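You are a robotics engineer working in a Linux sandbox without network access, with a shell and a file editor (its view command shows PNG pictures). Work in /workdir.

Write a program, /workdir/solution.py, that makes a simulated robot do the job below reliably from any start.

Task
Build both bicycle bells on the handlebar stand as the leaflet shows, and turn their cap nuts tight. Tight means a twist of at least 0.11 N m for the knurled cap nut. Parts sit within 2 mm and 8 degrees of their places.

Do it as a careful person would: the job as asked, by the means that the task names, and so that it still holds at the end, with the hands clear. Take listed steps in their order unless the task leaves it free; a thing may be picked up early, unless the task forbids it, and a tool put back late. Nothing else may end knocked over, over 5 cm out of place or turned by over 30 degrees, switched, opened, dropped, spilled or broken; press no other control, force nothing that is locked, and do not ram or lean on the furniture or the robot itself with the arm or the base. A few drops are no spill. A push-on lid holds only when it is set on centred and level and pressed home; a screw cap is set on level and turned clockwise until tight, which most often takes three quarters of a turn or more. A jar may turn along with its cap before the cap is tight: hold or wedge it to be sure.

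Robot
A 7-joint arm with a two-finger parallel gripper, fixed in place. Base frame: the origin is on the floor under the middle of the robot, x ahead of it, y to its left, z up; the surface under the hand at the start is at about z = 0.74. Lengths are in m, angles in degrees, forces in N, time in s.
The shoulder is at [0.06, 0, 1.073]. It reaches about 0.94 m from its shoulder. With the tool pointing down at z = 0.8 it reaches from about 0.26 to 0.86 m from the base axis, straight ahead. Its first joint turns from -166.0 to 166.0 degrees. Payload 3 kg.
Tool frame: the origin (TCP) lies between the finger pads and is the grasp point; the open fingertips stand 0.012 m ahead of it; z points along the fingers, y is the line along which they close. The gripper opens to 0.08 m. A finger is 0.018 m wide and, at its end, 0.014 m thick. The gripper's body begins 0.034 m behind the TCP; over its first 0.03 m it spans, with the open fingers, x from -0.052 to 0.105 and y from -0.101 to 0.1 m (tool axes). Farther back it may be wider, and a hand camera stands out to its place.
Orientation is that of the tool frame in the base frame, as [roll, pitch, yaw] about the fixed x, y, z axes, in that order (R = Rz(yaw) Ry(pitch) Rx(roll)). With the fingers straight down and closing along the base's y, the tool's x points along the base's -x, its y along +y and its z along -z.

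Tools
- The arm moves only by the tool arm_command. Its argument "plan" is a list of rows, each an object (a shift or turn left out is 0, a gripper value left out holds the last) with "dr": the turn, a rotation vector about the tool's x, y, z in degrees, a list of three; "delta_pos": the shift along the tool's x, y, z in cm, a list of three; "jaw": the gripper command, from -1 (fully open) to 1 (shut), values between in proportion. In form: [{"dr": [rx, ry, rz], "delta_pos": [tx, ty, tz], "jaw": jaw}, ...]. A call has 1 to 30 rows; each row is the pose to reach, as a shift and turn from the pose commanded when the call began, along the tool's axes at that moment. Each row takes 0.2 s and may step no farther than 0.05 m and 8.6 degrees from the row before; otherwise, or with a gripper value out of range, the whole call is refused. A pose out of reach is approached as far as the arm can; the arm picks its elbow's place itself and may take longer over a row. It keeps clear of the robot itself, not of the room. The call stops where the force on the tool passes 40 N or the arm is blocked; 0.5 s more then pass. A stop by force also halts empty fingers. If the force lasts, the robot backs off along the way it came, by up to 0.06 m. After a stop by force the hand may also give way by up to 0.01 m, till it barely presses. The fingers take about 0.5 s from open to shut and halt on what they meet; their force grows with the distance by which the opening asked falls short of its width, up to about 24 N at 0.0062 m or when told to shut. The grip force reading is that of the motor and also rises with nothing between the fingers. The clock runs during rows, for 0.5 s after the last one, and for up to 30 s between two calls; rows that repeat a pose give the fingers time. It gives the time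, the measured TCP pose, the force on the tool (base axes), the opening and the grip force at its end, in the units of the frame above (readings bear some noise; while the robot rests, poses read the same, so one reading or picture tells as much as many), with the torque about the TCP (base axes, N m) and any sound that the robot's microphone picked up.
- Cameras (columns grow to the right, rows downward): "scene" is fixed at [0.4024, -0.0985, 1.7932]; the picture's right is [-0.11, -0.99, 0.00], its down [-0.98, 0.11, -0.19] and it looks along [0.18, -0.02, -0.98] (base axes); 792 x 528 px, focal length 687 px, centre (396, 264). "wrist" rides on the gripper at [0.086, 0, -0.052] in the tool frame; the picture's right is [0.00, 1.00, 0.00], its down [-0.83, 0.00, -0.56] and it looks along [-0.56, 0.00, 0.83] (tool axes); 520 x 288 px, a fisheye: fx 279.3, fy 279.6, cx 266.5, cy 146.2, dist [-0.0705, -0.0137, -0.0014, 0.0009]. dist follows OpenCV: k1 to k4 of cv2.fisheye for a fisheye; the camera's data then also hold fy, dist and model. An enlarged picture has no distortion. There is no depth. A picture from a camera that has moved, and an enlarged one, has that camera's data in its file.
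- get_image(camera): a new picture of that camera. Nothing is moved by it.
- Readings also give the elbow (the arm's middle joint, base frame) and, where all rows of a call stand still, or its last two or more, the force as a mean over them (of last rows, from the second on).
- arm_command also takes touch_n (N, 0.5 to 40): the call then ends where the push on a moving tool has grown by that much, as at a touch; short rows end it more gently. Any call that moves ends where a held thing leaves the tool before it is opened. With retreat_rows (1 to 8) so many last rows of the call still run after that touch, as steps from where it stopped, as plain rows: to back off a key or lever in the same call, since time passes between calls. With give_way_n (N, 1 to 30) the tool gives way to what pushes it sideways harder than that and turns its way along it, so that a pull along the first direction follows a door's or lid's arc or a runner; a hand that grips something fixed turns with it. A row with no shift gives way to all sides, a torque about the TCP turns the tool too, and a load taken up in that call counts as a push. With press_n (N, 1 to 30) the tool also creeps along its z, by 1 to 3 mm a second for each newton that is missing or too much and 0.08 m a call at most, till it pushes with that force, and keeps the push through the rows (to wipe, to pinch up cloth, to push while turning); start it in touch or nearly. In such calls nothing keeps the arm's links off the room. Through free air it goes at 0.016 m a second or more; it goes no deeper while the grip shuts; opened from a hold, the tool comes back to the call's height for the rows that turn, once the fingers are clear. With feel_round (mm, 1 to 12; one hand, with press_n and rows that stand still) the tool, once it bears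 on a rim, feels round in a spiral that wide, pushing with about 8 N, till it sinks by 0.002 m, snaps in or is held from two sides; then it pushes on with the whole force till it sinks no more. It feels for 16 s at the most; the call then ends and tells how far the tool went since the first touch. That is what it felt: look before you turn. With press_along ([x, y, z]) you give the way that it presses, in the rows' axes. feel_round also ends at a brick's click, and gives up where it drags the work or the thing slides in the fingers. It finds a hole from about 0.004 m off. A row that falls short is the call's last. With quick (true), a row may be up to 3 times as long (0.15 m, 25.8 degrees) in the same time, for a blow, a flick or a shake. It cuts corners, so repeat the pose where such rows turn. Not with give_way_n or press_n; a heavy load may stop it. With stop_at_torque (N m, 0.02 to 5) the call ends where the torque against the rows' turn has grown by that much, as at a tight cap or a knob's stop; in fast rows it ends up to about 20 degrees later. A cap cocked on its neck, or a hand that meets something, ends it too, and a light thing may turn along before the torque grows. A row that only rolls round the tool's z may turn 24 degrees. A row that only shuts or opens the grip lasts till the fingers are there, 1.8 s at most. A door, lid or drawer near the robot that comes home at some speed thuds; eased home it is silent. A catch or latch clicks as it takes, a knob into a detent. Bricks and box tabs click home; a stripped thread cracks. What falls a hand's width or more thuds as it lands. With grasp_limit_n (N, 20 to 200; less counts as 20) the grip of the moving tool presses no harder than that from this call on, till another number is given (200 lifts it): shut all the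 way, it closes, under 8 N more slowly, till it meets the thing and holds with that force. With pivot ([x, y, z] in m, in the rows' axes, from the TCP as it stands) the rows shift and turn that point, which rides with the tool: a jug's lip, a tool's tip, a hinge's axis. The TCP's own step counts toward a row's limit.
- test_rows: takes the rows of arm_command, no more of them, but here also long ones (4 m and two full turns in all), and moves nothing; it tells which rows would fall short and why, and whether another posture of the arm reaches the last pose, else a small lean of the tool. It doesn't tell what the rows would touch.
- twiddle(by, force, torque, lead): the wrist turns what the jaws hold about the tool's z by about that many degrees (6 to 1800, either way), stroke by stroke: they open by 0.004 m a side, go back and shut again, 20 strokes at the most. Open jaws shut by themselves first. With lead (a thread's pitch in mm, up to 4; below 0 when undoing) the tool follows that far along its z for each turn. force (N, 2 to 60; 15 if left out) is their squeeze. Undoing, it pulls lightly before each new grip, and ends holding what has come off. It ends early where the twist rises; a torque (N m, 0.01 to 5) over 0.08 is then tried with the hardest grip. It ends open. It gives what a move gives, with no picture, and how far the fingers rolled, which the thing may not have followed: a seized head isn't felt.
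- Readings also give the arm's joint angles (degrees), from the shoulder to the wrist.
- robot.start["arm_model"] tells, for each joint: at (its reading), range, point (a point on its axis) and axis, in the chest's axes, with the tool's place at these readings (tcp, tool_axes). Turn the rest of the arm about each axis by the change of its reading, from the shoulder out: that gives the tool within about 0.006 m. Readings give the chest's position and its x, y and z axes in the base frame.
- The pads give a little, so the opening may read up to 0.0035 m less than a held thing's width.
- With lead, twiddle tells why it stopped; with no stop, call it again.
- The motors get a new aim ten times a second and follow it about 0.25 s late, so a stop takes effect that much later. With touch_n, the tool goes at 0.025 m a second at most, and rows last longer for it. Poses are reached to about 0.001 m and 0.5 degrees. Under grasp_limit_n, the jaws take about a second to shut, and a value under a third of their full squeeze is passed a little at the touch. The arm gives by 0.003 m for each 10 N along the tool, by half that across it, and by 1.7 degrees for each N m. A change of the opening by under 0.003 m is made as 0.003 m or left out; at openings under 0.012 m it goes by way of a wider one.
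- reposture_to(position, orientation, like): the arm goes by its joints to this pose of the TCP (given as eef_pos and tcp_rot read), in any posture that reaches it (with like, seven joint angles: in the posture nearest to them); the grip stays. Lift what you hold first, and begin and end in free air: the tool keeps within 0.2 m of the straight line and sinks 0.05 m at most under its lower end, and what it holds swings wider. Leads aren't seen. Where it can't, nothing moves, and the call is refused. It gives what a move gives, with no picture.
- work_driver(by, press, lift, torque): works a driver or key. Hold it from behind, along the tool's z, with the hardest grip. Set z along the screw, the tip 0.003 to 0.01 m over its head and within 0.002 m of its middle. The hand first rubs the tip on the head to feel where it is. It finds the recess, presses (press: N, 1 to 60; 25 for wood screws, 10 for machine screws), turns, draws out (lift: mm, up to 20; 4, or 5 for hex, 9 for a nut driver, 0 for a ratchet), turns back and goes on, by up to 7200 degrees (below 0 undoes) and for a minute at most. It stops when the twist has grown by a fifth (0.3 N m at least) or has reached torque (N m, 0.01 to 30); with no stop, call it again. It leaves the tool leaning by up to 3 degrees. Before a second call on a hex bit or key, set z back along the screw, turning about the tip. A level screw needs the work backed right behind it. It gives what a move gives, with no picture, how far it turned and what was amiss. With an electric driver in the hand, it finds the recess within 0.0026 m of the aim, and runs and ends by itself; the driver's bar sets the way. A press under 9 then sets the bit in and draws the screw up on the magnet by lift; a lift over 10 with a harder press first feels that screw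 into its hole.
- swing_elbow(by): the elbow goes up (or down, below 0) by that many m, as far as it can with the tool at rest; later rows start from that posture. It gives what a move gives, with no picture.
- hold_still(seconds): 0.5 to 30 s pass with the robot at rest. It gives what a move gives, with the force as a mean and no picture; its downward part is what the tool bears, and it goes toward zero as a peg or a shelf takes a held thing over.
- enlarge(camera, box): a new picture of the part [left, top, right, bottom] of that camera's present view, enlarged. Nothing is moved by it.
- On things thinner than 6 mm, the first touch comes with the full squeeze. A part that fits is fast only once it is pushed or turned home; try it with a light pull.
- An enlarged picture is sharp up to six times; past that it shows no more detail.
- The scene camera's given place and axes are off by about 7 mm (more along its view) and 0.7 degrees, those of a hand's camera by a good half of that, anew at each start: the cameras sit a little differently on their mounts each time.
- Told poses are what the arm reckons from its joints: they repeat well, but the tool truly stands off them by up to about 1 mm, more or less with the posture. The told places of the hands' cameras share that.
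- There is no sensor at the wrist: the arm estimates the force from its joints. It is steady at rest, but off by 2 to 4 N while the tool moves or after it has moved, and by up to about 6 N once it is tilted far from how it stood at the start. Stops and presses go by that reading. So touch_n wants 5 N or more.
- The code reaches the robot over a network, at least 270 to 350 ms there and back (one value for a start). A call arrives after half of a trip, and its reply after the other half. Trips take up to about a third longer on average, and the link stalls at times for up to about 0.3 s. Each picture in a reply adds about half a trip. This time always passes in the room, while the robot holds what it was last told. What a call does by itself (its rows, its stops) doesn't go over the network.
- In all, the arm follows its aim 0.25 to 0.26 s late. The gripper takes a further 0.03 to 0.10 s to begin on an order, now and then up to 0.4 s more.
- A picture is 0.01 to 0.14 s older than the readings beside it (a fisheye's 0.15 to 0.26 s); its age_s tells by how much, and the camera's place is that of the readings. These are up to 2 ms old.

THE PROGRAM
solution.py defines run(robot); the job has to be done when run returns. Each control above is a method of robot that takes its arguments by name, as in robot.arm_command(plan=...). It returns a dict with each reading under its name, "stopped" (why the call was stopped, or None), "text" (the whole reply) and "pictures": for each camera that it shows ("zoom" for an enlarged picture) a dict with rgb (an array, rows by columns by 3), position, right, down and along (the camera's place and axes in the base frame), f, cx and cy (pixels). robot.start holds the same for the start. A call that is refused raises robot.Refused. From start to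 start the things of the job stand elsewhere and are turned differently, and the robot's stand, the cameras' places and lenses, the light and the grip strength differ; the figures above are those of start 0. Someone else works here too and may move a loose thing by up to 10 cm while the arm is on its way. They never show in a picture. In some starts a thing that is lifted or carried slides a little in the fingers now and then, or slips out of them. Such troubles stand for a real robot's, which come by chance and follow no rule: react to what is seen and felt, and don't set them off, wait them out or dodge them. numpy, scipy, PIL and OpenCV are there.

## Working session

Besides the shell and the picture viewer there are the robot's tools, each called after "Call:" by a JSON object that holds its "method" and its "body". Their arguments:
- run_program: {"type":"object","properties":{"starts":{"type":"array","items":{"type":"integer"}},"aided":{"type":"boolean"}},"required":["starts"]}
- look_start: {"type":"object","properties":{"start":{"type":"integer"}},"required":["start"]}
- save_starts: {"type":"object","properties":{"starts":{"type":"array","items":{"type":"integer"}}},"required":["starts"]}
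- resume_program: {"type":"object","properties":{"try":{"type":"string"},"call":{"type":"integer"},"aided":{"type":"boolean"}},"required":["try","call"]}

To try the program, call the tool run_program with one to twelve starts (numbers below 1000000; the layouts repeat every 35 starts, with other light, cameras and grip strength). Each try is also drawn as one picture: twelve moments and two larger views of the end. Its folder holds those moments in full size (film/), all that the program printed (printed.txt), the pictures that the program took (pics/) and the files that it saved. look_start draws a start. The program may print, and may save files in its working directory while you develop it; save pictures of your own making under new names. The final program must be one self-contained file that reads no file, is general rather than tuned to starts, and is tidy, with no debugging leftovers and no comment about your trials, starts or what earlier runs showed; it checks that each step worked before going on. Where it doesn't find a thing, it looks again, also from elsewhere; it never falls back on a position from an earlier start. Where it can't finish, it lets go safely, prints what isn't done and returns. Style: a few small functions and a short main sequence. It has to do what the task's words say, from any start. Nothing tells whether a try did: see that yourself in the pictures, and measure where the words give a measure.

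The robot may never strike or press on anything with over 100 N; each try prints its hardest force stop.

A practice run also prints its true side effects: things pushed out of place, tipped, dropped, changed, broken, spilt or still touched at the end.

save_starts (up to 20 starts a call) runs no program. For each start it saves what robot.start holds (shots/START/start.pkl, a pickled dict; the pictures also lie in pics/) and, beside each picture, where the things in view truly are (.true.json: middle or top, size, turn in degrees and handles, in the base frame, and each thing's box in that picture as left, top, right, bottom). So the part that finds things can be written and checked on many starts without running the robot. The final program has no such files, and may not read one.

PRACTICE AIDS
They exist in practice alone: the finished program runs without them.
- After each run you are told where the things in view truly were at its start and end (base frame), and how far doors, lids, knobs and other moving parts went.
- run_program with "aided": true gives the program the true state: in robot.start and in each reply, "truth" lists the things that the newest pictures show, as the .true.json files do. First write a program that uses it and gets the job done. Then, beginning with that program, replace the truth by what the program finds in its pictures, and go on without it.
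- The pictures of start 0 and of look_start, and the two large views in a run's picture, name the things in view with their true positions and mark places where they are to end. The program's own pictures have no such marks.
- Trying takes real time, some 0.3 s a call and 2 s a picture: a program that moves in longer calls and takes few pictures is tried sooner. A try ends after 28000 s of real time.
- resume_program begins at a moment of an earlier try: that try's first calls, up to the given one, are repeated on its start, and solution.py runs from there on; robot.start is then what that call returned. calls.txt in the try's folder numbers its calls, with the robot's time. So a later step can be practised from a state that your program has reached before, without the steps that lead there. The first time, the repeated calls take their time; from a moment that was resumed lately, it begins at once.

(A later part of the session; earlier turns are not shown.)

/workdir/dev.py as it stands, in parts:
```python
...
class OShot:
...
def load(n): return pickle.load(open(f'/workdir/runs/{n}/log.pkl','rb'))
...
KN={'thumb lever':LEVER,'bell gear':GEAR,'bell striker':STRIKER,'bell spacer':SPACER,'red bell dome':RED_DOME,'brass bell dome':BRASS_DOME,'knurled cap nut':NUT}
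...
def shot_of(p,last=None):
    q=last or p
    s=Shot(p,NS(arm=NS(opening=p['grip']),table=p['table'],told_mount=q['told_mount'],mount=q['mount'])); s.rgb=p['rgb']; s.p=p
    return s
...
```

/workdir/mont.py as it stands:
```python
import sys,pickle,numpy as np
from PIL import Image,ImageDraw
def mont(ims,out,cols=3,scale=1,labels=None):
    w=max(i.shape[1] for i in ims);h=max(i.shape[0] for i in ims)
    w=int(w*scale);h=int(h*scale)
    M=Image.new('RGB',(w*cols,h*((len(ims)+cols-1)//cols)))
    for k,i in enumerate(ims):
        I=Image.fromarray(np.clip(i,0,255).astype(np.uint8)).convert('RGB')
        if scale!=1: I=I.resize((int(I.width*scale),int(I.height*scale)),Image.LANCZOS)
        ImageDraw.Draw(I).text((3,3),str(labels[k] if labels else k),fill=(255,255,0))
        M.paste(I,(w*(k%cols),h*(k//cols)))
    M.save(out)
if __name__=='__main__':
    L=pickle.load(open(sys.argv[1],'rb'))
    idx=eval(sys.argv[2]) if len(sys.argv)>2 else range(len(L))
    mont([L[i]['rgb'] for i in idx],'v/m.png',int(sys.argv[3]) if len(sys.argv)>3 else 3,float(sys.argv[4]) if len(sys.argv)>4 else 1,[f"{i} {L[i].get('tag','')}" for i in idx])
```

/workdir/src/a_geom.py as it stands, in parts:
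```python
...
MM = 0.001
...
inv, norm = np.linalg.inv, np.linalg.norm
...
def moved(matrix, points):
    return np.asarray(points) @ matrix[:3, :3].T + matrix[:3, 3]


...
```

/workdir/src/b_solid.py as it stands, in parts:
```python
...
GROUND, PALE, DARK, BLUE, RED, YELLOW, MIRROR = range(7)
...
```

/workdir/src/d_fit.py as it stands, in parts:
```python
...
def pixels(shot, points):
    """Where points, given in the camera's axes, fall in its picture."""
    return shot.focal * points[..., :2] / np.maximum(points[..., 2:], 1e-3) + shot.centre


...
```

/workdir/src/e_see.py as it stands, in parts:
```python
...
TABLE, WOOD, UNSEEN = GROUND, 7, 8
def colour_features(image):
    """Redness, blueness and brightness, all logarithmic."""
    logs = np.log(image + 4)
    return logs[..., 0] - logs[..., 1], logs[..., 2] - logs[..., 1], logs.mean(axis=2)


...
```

View /workdir/v/m.png

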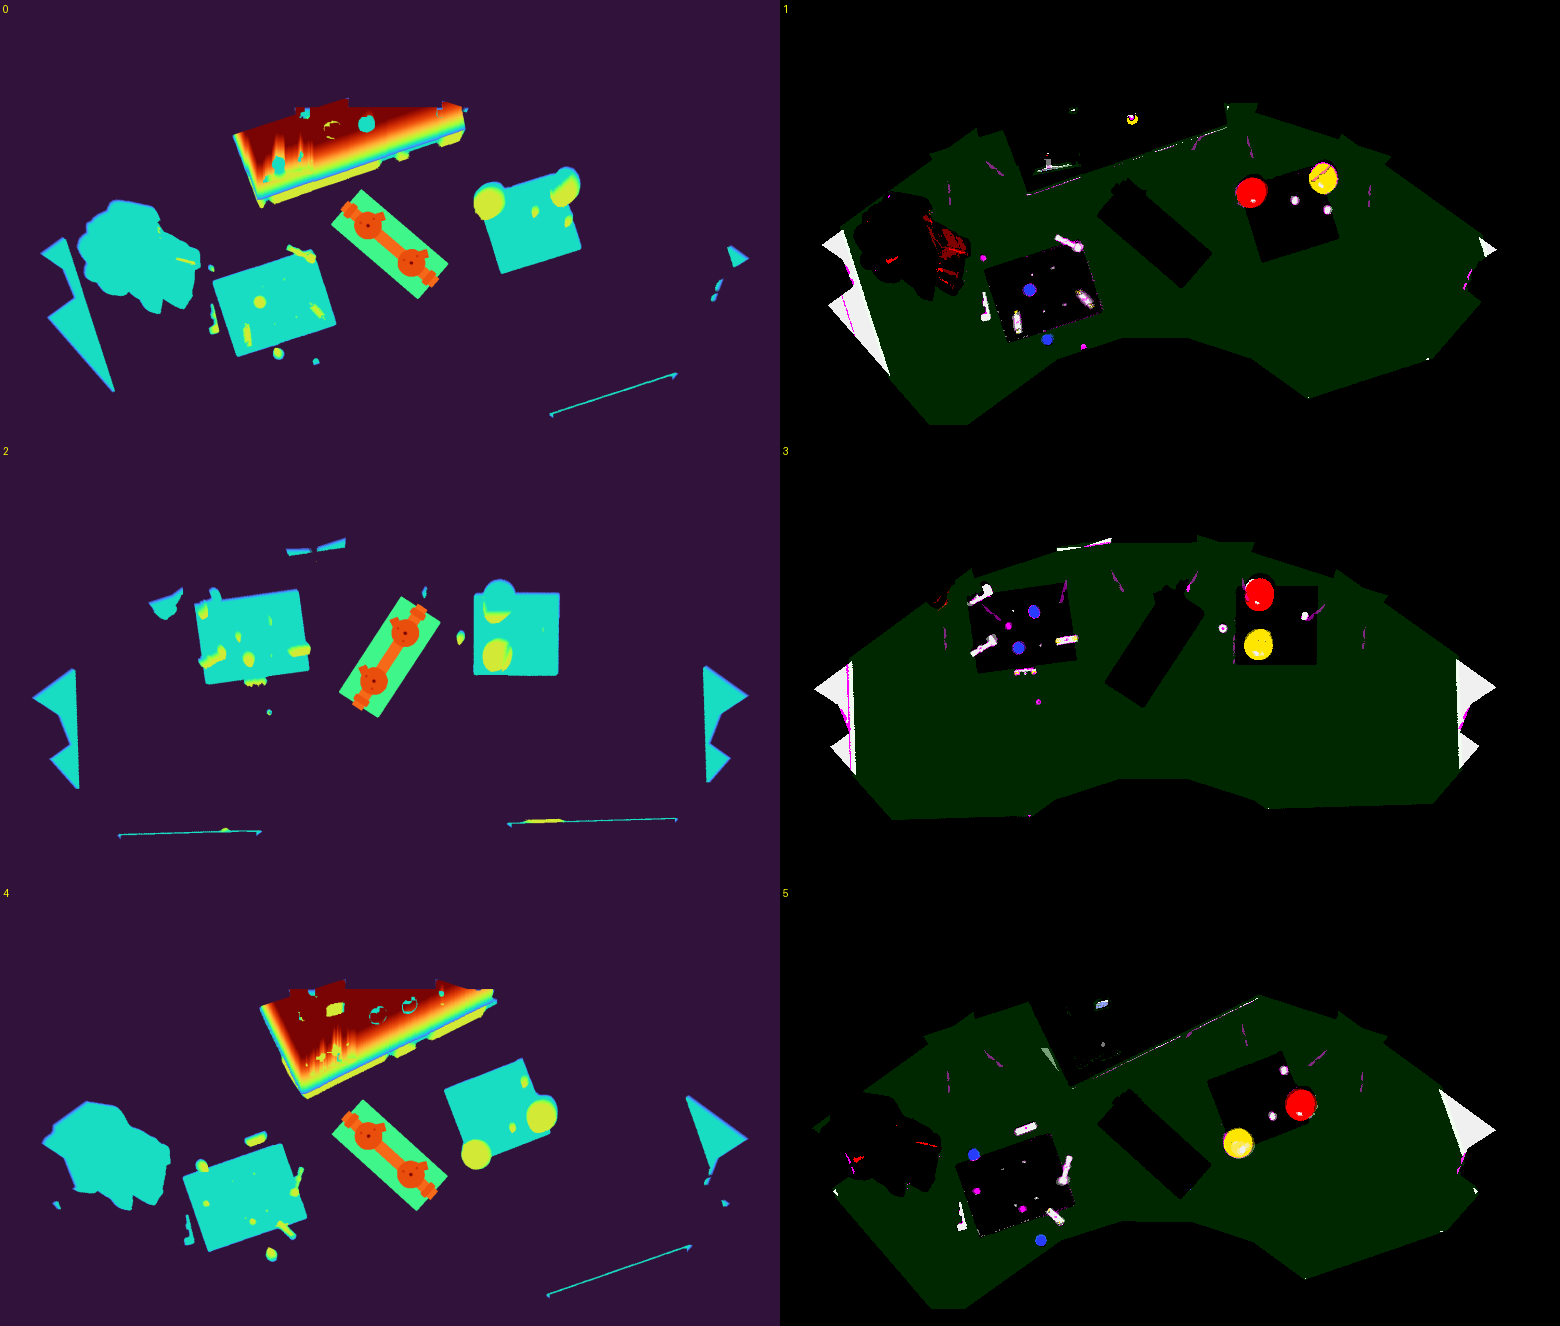

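```bash
cd /workdir; export OMP_NUM_THREADS=1 OPENBLAS_NUM_THREADS=1; cat > t1.py <<'E'
from dev import *
for st in (0,3,21):
    L=load(f'010_start{st}')
    for i in range(10,15):
        s=shot_of(L[i]); r,b,br=colour_features(s.smooth); t=L[i]['table']; r=r-t[0]-.245; b=b-t[1]-.12
        m=cv2.erode(np.uint8((s.labels==WOOD)|(s.labels==RED)),np.ones((5,5))); n,lab=cv2.connectedComponents(m)
        for k in range(1,n):
            if (lab==k).sum()>1000: print(st,i,(lab==k).sum(),*[np.percentile(f[lab==k],[3,50,97]).round(2) for f in (r,b,br-t[2])])
H=pickle.load(open('H.pkl','rb')); ims=[]
for st,i in ((0,45),(25,49),(25,37),(0,49)):
    L=load(f'007_start{st}'); P=pickle.load(open(f'poses{st}.pkl','rb')); k=KN[L[i]['truth']['name']]
    s=OShot(L[i+3],H[st]); u=pixels(s,moved(inv(s.camera)@P[st,i],k.middle))
    ims.append(cv2.resize(cv2.getRectSubPix(s.rgb,(260,260),tuple(map(float,u))),(390,390),interpolation=cv2.INTER_CUBIC))
    s=OShot(L[i+1],H[st]); u=pixels(s,moved(inv(s.camera)@P[st,i],k.middle))
    ims.append(cv2.resize(cv2.getRectSubPix(s.rgb,(300,300),tuple(map(float,u))),(390,390),interpolation=cv2.INTER_CUBIC))
mont([255*(i/255.)**.7 for i in ims],'v/m.png',4)
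E
python t1.py
```

```text
0 10 36765 [0.21 0.26 0.28] [-0.33 -0.29 -0.21] [-0.68 -0.5  -0.2 ]
0 10 34981 [0.35 0.47 0.59] [-0.57 -0.49 -0.29] [-0.45  0.03  0.23]
0 11 37434 [0.22 0.26 0.29] [-0.33 -0.29 -0.22] [-0.6  -0.39  0.04]
0 11 9357 [0.35 0.47 0.62] [-0.56 -0.48 -0.33] [-0.64  0.14  0.39]
0 12 18855 [0.23 0.26 0.3 ] [-0.35 -0.3  -0.25] [-0.79 -0.49 -0.08]
0 12 7812 [0.23 0.26 1.08] [-0.31 -0.23 -0.06] [-0.65 -0.15 -0.  ]
0 13 27240 [0.23 0.26 1.02] [-0.32 -0.27 -0.08] [-0.42 -0.16 -0.04]
0 14 23861 [0.24 0.28 0.3 ] [-0.34 -0.3  -0.25] [-0.67 -0.43 -0.25]
3 10 39744 [0.22 0.26 0.29] [-0.34 -0.28 -0.23] [-0.49 -0.21  0.01]
3 10 31760 [0.33 0.43 0.54] [-0.54 -0.48 -0.3 ] [-0.16  0.26  0.43]
3 11 39939 [0.2  0.23 0.28] [-0.3  -0.24 -0.19] [-0.43 -0.    0.19]
3 12 6715 [0.18 0.21 0.25] [-0.29 -0.23 -0.19] [-0.72  0.02  0.15]
3 12 17577 [0.21 0.23 0.26] [-0.31 -0.27 -0.23] [-0.23  0.06  0.16]
3 13 26788 [0.22 0.27 1.  ] [-0.35 -0.29 -0.07] [-0.67 -0.3  -0.12]
3 14 15623 [0.26 0.3  1.1 ] [-0.36 -0.3  -0.08] [-0.83 -0.5  -0.26]
21 10 15598 [0.25 0.28 0.31] [-0.36 -0.32 -0.28] [-0.72 -0.46 -0.33]
21 11 28753 [0.21 0.24 0.28] [-0.35 -0.29 -0.25] [-0.45 -0.23 -0.11]
21 11 1188 [0.32 0.39 0.53] [-0.52 -0.47 -0.37] [-0.5   0.04  0.15]
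21 12 7070 [0.23 0.28 1.15] [-0.35 -0.31 -0.16] [-0.95 -0.5  -0.29]
21 12 9022 [0.19 0.22 0.25] [-0.32 -0.26 -0.21] [-0.39 -0.07  0.03]
21 13 23136 [0.23 0.29 1.03] [-0.36 -0.3  -0.08] [-0.74 -0.42 -0.19]
21 14 10359 [0.22 0.25 0.28] [-0.3  -0.25 -0.22] [-0.67 -0.26 -0.12]
```

View /workdir/v/m.png

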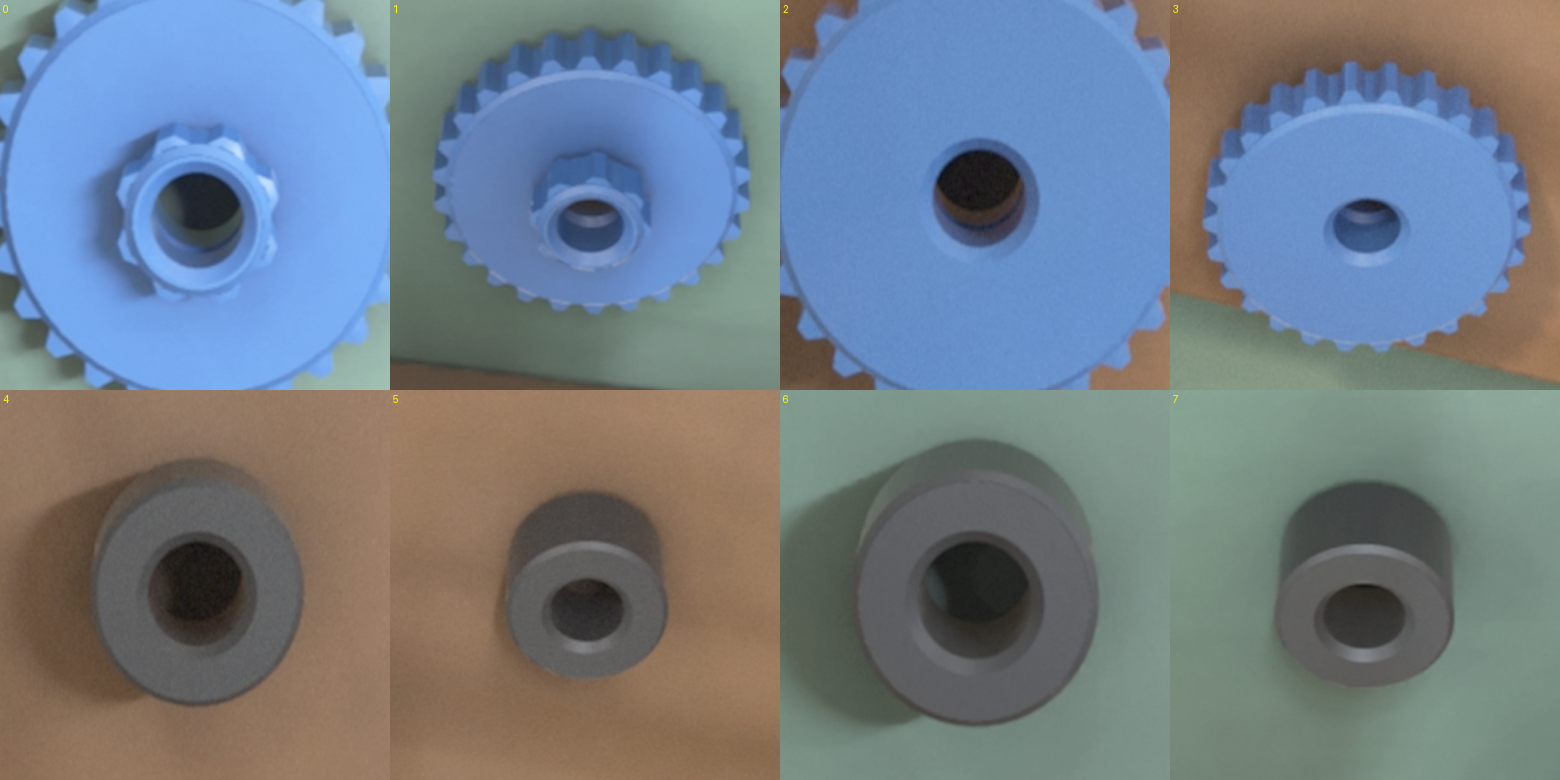

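```bash
cd /workdir; export OMP_NUM_THREADS=1 OPENBLAS_NUM_THREADS=1; cat > t1.py <<'E'
from dev import *
H=pickle.load(open('H.pkl','rb')); ims=[]
for st,i in ((0,45),(25,49),(5,41)):
    L=load(f'007_start{st}'); P=pickle.load(open(f'poses{st}.pkl','rb')); T=P[st,i]
    s=OShot(L[i+3],H[st]); a=np.linspace(0,2*np.pi,1440,endpoint=False); z=7.6 if T[2,2]>0 else 4.2
    for R0,R1,z in ((8.5,12,z),)+(((2,5,.5),) if T[2,2]<0 else ()):
        r=np.linspace(R1,R0,80)[:,None]; pts=np.dstack([r*np.cos(a),r*np.sin(a),z+0*r*a])*MM
        im=cv2.remap(s.rgb,np.float32(pixels(s,moved(inv(s.camera)@T,pts))),None,cv2.INTER_CUBIC); ims.append(im)
        f=abs(np.fft.rfft(np.float32(im[20:50,:,2]).mean(0))); print(np.argsort(-f[5:])[:4]+5)
mont(ims,'v/m.png',1)
ims=[]
for st,i,j in ((0,33,1),(0,57,1),(25,33,0),(25,45,1),(0,29,1),(0,17,1),(25,21,1),(25,25,1)):
    L=load(f'007_start{st}'); P=pickle.load(open(f'poses{st}.pkl','rb')); k=KN[L[i]['truth']['name']]
    s=OShot(L[i+j],H[st]); u=pixels(s,moved(inv(s.camera)@P[st,i],k.middle)); w=int(k.size*s.focal/.137*1.15)
    ims.append(cv2.resize(cv2.getRectSubPix(s.rgb,(w,w),tuple(map(float,u))),(390,390),interpolation=cv2.INTER_CUBIC))
mont(ims,'v/m1.png',4)
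a=cv2.imread('v/m.png');b=cv2.imread('v/m1.png');cv2.imwrite('v/m.png',np.vstack([np.pad(a,((0,0),(0,120),(0,0))),b]))
E
python t1.py
```

```text
[26 25 27 24]
[ 8  7  6 10]
[25 27 26 24]
[27 25 28 24]
```

View /workdir/v/m.png

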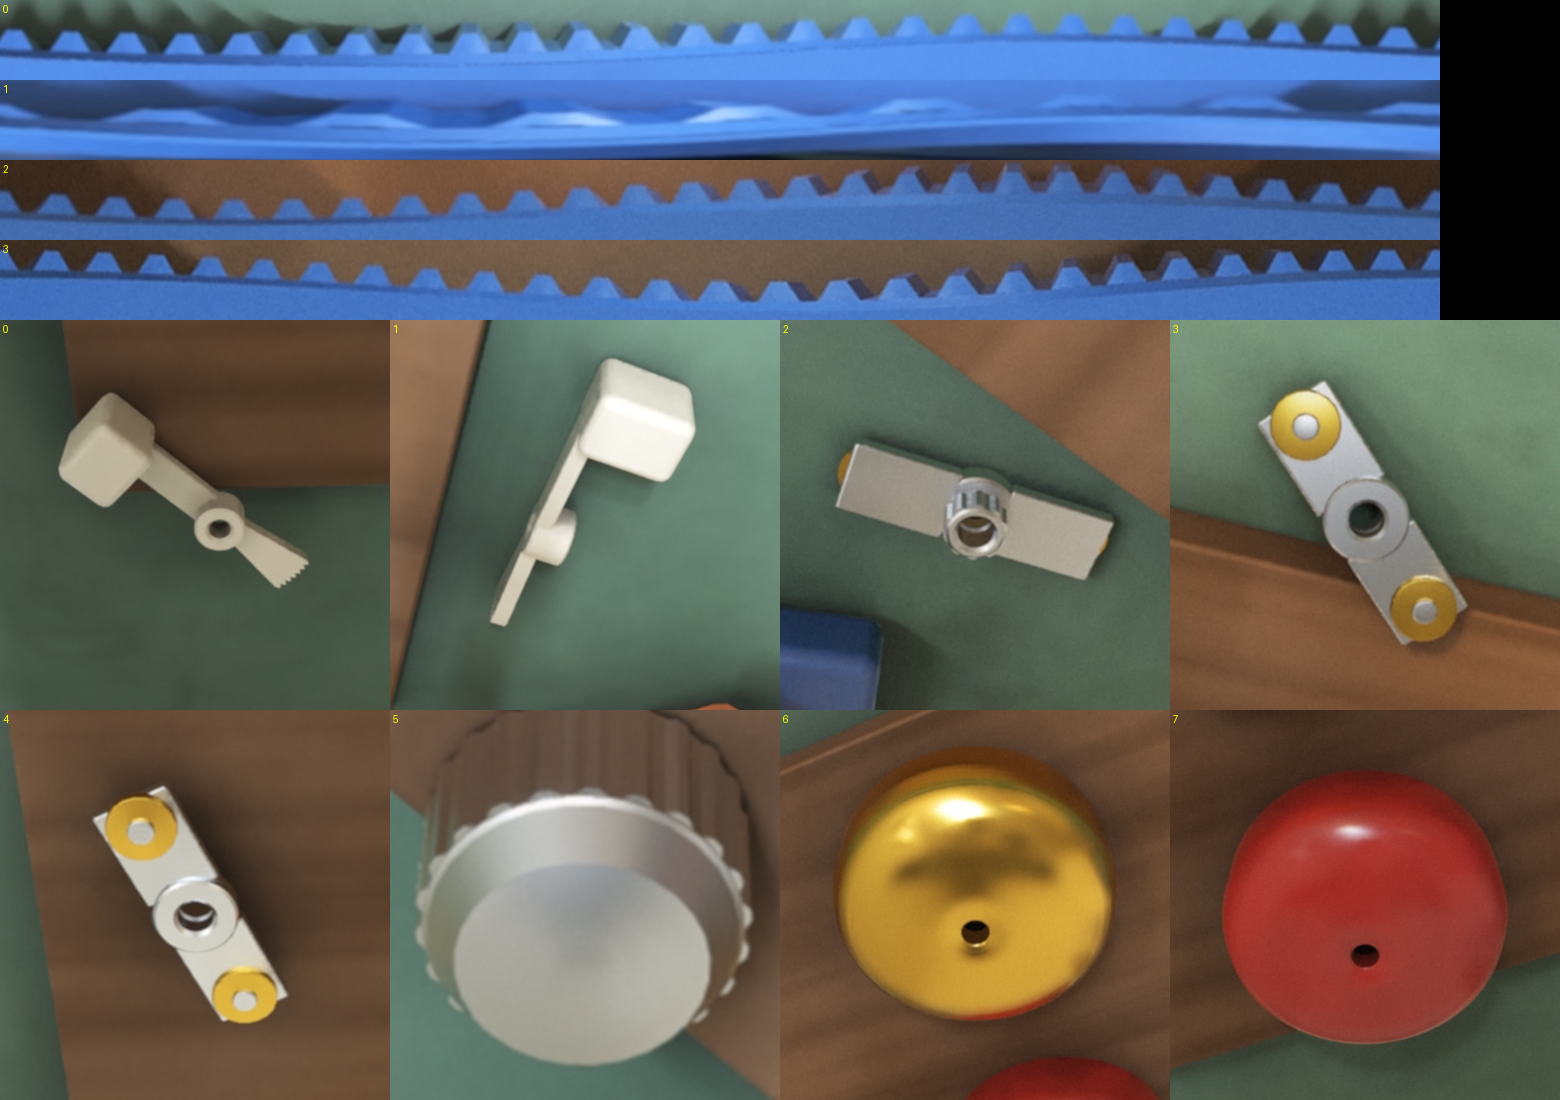

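```bash
cd /workdir && ls && wc -l src/*.py
```

```text
H.pkl
base.py
build.py
dev.py
m_fing.py
m_parts.py
m_stand.py
mont.py
o1.txt
pics
poses0.pkl
poses25.pkl
poses5.pkl
runs
shape.py
shots
solution.py
src
stand.pkl
start0
summ.py
summ2.py
t1.py
t_pose.py
tri.py
v
x
   68 src/a_geom.py
   76 src/b_solid.py
   95 src/c_parts.py
   67 src/d_fit.py
  148 src/e_see.py
  114 src/f_arm.py
   60 src/g_eye.py
  102 src/h_room.py
  147 src/i_plan.py
  149 src/j_work.py
 1026 total
```

```bash
cd /workdir && cat src/a_geom.py src/b_solid.py src/c_parts.py
```

```text
"""Builds two bicycle bells on the handlebar stand.

The hand camera finds every part by fitting a model of it to pictures. A part that lies on its side or upside
down is first turned over on a free patch of the table; then it is set on its pin and looked at again.
Poses are 4 x 4 matrices in metres; the models are written in millimetres.
"""
import collections
import copy
import itertools

import cv2
import numpy as np
from scipy import ndimage
from scipy.spatial import ConvexHull
from scipy.spatial.transform import Rotation

MM = 0.001
X, Y, Z = np.eye(3)
inv, norm = np.linalg.inv, np.linalg.norm


# ---------------------------------------------------------------- poses

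def pose(position=(0, 0, 0), rotation=np.eye(3)):
    matrix = np.eye(4)
    matrix[:3, :3], matrix[:3, 3] = rotation, position
    return matrix


def shift(x=0.0, y=0.0, z=0.0):
    return pose((x, y, z))


def turn(axis, degrees):
    return pose(rotation=cv2.Rodrigues(np.radians(degrees) * np.asarray(axis, float))[0])


def nudge(step):
    """The pose of three shifts and a rotation vector."""
    return pose(step[:3], cv2.Rodrigues(np.array(step[3:6], float))[0])


def rotvec(matrix):
    return Rotation.from_matrix(matrix[:3, :3]).as_rotvec()


def moved(matrix, points):
    return np.asarray(points) @ matrix[:3, :3].T + matrix[:3, 3]


def angle(a, b):
    return np.degrees(np.arctan2(norm(np.cross(a, b)), np.dot(a, b)))


def swing(a, b):
    """The least turn that takes direction a to direction b."""
    axis = np.cross(a, b)
    return turn(axis / norm(axis) if norm(axis) > 1e-9 else X, angle(a, b))


def tilt(matrix):
    return angle(matrix[:3, 2], Z)


def bearing(vector):
    return np.degrees(np.arctan2(vector[1], vector[0]))


# ---------------------------------------------------------------- models

GROUND, PALE, DARK, BLUE, RED, YELLOW, MIRROR = range(7)


class Solid:
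    """A convex body: its corners, its faces as planes, its paint and points along its sharp edges."""

    def __init__(self, corners, paint, creases=(), spacing=0.7):
        self.corners, self.paint, self.spacing = np.array(corners, float) * MM, paint, spacing * MM
        self.planes = np.unique(ConvexHull(self.corners).equations.round(6), axis=0)
        self.creases = np.concatenate([np.zeros((0, 6))] + [along(np.array(line) * MM, self.spacing) for line in creases])


def along(line, spacing):
    """Evenly spaced points of a polyline, each followed by the line's direction there."""
    steps = np.diff(line, axis=0)
    lengths = norm(steps, axis=1) + 1e-12
    ends = np.cumsum(lengths)
    at = np.arange(spacing / 2, ends[-1], spacing)
    index = np.searchsorted(ends, at)
    direction = steps[index] / lengths[index, None]
    return np.hstack([line[index + 1] - direction * (ends[index] - at)[:, None], direction])


def turned(profile, paint, at=(0, 0), sharp=True, spacing=0.7):
    """A round body from its (radius, height) profile."""
    turns = np.linspace(0, 2 * np.pi, 49 if profile[0][0] > 9 else 25)
    rings = [np.c_[at[0] + r * np.cos(turns), at[1] + r * np.sin(turns), z + 0 * turns] for r, z in profile]
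    return Solid(np.concatenate(rings), paint, rings if sharp else (), spacing)


def hole(radius, z, at=(0, 0), paint=DARK):
    return turned([(radius, z - 0.02), (radius, z + 0.02)], paint, at, sharp=False, spacing=0.4)


def slab(outline, low, high, paint, spacing=0.7):
    rings = [[(x, y, z) for x, y in outline + outline[:1]] for z in (low, high)]
    return Solid(rings[0] + rings[1], paint, rings + [list(pair) for pair in zip(*rings)][1:], spacing)


def block(xs, ys, zs, paint, radius=0.0, spacing=0.7):
    """A box with rounded edges."""
    ball = np.array([v for v in itertools.product((-1, 0, 1), repeat=3) if any(v)], float)
    ball *= radius / norm(ball, axis=1)[:, None]
    inner = np.array(list(itertools.product(*[(low + radius, high - radius) for low, high in (xs, ys, zs)])))
    return Solid((inner[:, None] + ball).reshape(-1, 3), paint, spacing=spacing)


def hidden(points, eye, solids):
    """Which points have one of the solids between them and the eye."""
    result = np.zeros(len(points), bool)
    for solid in solids:
        normals, offsets = solid.planes[:, :3], solid.planes[:, 3] + 0.08 * MM
        at_point, at_eye = points @ normals.T + offsets, normals @ eye + offsets
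        open_to = np.flatnonzero(~((at_point > 0) & (at_eye > 0)).any(axis=1))
        at_point = at_point[open_to]
        crossing = at_point / (at_point - at_eye + 1e-15)
        enters = np.where(at_point > 0, crossing, 0).max(axis=1, initial=0)
        result[open_to] |= enters < np.where(at_eye > 0, crossing, 1).min(axis=1, initial=1)
    return result


def visible_edges(solids, to_camera, blockers=()):
    """Points and directions of the outlines and creases that a camera sees; blockers are (solids, their pose)."""
    found = []
    for solid in solids:
        seen = moved(to_camera, solid.corners)
        rim = cv2.convexHull(np.float32(1000 * seen[:, :2] / seen[:, 2:]), returnPoints=False)[:, 0]
        found += [along(solid.corners[np.r_[rim, rim[0]]], solid.spacing), solid.creases]
    found, eye = np.concatenate(found), inv(to_camera)[:3, 3]
    for others, where in [*blockers, (solids, np.eye(4))]:
        found = found[~hidden(moved(inv(where), found[:, :3]), moved(inv(where), eye), others)]
    return found[:, :3], found[:, 3:]


# Where the pads may take a part: the middle between them, their distance, half the extent of what they touch,
# the turns about the part's axis, and whether the part is held surely enough to be seated.
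Grip = collections.namedtuple("Grip", "centre width half_x half_z yaws seats")


def round_grip(height, width, half_z):
    return [Grip((0, 0, height), width, 0.5, half_z, range(0, 360, 15), True)]


class Kind:
    """A kind of part. Its z axis runs up through its hole, as it sits in the finished bell."""

    def __init__(self, name, solids, paints, grips, turns=0):
        self.name, self.solids, self.paints, self.grips, self.turns = name, solids, paints, grips, turns
        self.corners = np.concatenate([solid.corners for solid in solids])
        self.middle = (self.corners.min(axis=0) + self.corners.max(axis=0)) / 2
        self.size = np.ptp(self.corners, axis=0).max()


def toothed(radius, low, high, teeth, paint):
    """A gear wheel: a disc whose creases are the outlines of its teeth."""
    turns = (np.arange(teeth)[:, None] + (-0.33, -0.1, 0.1, 0.33)) * 2 * np.pi / teeth
    radii = radius + np.array([0, 0.95, 0.95, 0])
    outlines = np.stack([radii * np.cos(turns), radii * np.sin(turns), high + 0 * turns], axis=2)
    return Solid(turned([(radius, low), (radius, high)], paint).corners / MM, paint, [*outlines, *(outlines - (high - low) * Z)])


def rectangle(x0, x1, half_width):
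    return [(x0, -half_width), (x1, -half_width), (x1, half_width), (x0, half_width)]


def dome(name, paint):
    profile = [(29, 0), (29.2, 6), (28.5, 11), (26.2, 15), (22, 18), (17, 20), (11, 21.2), (3, 21.6)]
    return Kind(name, [turned(profile, paint, sharp=False, spacing=1.5), hole(2.7, 21.6)], {paint: 2700}, round_grip(5, 58, 3))


LEVER = Kind("thumb lever", [
    block((-34.5, -22.2), (-7, 7), (0, 16), PALE, 1.9), slab(rectangle(-23, -3, 3.45), 0, 2.9, PALE),
    slab([(3, -2.1), (20.9, -4.8), (20.9, 4.8), (3, 2.1)], 0, 2.9, PALE),
    turned([(5.2, 0), (5.2, 6.8)], PALE), hole(2.3, 6.8), hole(2.3, 0)], {PALE: 480},
    [Grip((-28.3, 0, 8), 14, 4, 4, (0, 180), True), Grip((-6.8, 0, 2), 55.4, 3.5, 2, (90, 270), False)], turns=1)
GEAR = Kind("gear", [
    toothed(10.03, 4, 7.7, 27, BLUE), turned([(3.55, 0.2), (3.55, 4)], BLUE), hole(2.28, 7.7), hole(2.28, 0.2)], {BLUE: 380}, round_grip(5.9, 21, 1.8))
STRIKER = Kind("striker", [
    slab(rectangle(-21, 21, 6), 5, 6.8, PALE), turned([(4.2, 0.2), (4.2, 5)], MIRROR),
    turned([(6.5, 4.8), (6.5, 7.8)], PALE), hole(2.75, 7.8), hole(2.75, 0.2),
    *[turned([(r, 6.8), (r, top)], paint, (x, 0)) for x in (-17.05, 17.05) for r, top, paint in ((5.15, 8.3, YELLOW), (1.95, 9.2, PALE))]],
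    {PALE: 350, YELLOW: 130}, [Grip((0, 0, 6.3), 13, 2, 1.5, (0, 180), True), Grip((0, 0, 6.7), 44, 2, 1.6, (90, 270), False)], turns=2)
SPACER = Kind("spacer", [turned([(6.03, 0.2), (6.03, 7.8)], DARK), hole(2.75, 7.8), hole(2.75, 0.2)], {DARK: 140}, round_grip(4.5, 12, 3))
RED_DOME, BRASS_DOME = dome("red dome", RED), dome("brass dome", YELLOW)
NUT = Kind("cap nut", [
    turned([(7.7, 0), (7.7, 8.55)], MIRROR), turned([(7.6, 8.55), (6.04, 11.56), (0.1, 13)], PALE), hole(2.6, 0)], {PALE: 130, DARK: 70}, round_grip(5.5, 15.4, 3))

# The stand's x axis runs along its bar; the levers point to -y. A bell's origin is the middle of its plate.
BELLS = [shift(x * MM, 0, 67.4 * MM) for x in (-55.05, 55.05)]
LEVER_SEAT = shift(0, -17.08 * MM) @ turn(Z, 56.7)
GEAR_SEAT = shift(14.66 * MM, 5.27 * MM)


def bell_base():
    def at(seat, x=0, y=0):
        return tuple(moved(seat, (x * MM, y * MM, 0))[:2] / MM)
    return [turned([(26.03, -2.9), (26.03, 0)], DARK, spacing=1),
            slab([at(LEVER_SEAT, *corner) for corner in rectangle(-20.8, -6, 7.9)], -2.9, 0, DARK),
            turned([(4, 0), (4, 3.8)], PALE), turned([(2.5, 0), (2.5, 33.6), (1.3, 35.6)], MIRROR),
            *[turned([(2, 0), (2, top - 0.8), (1.4, top)], MIRROR, at(seat)) for seat, top in ((LEVER_SEAT, 9.2), (GEAR_SEAT, 8.7))],
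            *[turned([(1.5, 0), (1.5, 3.5)], DARK, at(LEVER_SEAT, -16, y)) for y in (-6.5, 6.5)]]


def placed(solids, where):
    """Copies of the solids at another pose."""
    copies = [copy.copy(solid) for solid in solids]
    for solid in copies:
        solid.corners, solid.planes = moved(where, solid.corners), solid.planes @ inv(where)
        solid.creases = np.hstack([moved(where, solid.creases[:, :3]), solid.creases[:, 3:] @ where[:3, :3].T])
    return copies


BELL_BASE = bell_base()
STAND = [block((-110, 110), (-45, 45), (0, 15.5), BLUE, 2, spacing=3),
         *[block((x - 6, x + 6), (-15, 15), (10, 66), BLUE, 2, spacing=3) for x in (-99.2, 99.2)],
         *placed([turned([(11, -115), (11, 115)], MIRROR, spacing=30)], shift(z=50 * MM) @ turn(Y, 90))]
WHOLE_STAND = Kind("stand", STAND + [solid for bell in BELLS for solid in placed(BELL_BASE, bell)], {BLUE: 0}, [], turns=1)


def fingers(opening):
    """Both fingers in the tool's axes: the pad, the steel behind it and the shank."""
    def piece(paint, side, *sections):
        corners = [(x, side * (opening / MM / 2 + y), z) for half, z, *ys in sections for y in ys for x in (-half, half)]
        return Solid(corners, paint)
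    return [piece(paint, side, *sections) for side in (-1, 1) for paint, *sections in (
        (DARK, (9.07, 10.85, 0.2, 9.46), (9.07, -4.5, 0.2, 9.5)), (PALE, (9.07, 10.85, 9.46, 14.25), (9.07, -4.5, 9.5, 14.5)),
        (PALE, (9.07, -4.5, 8.3, 15.5), (10.5, -25, 15, 29)))]
```

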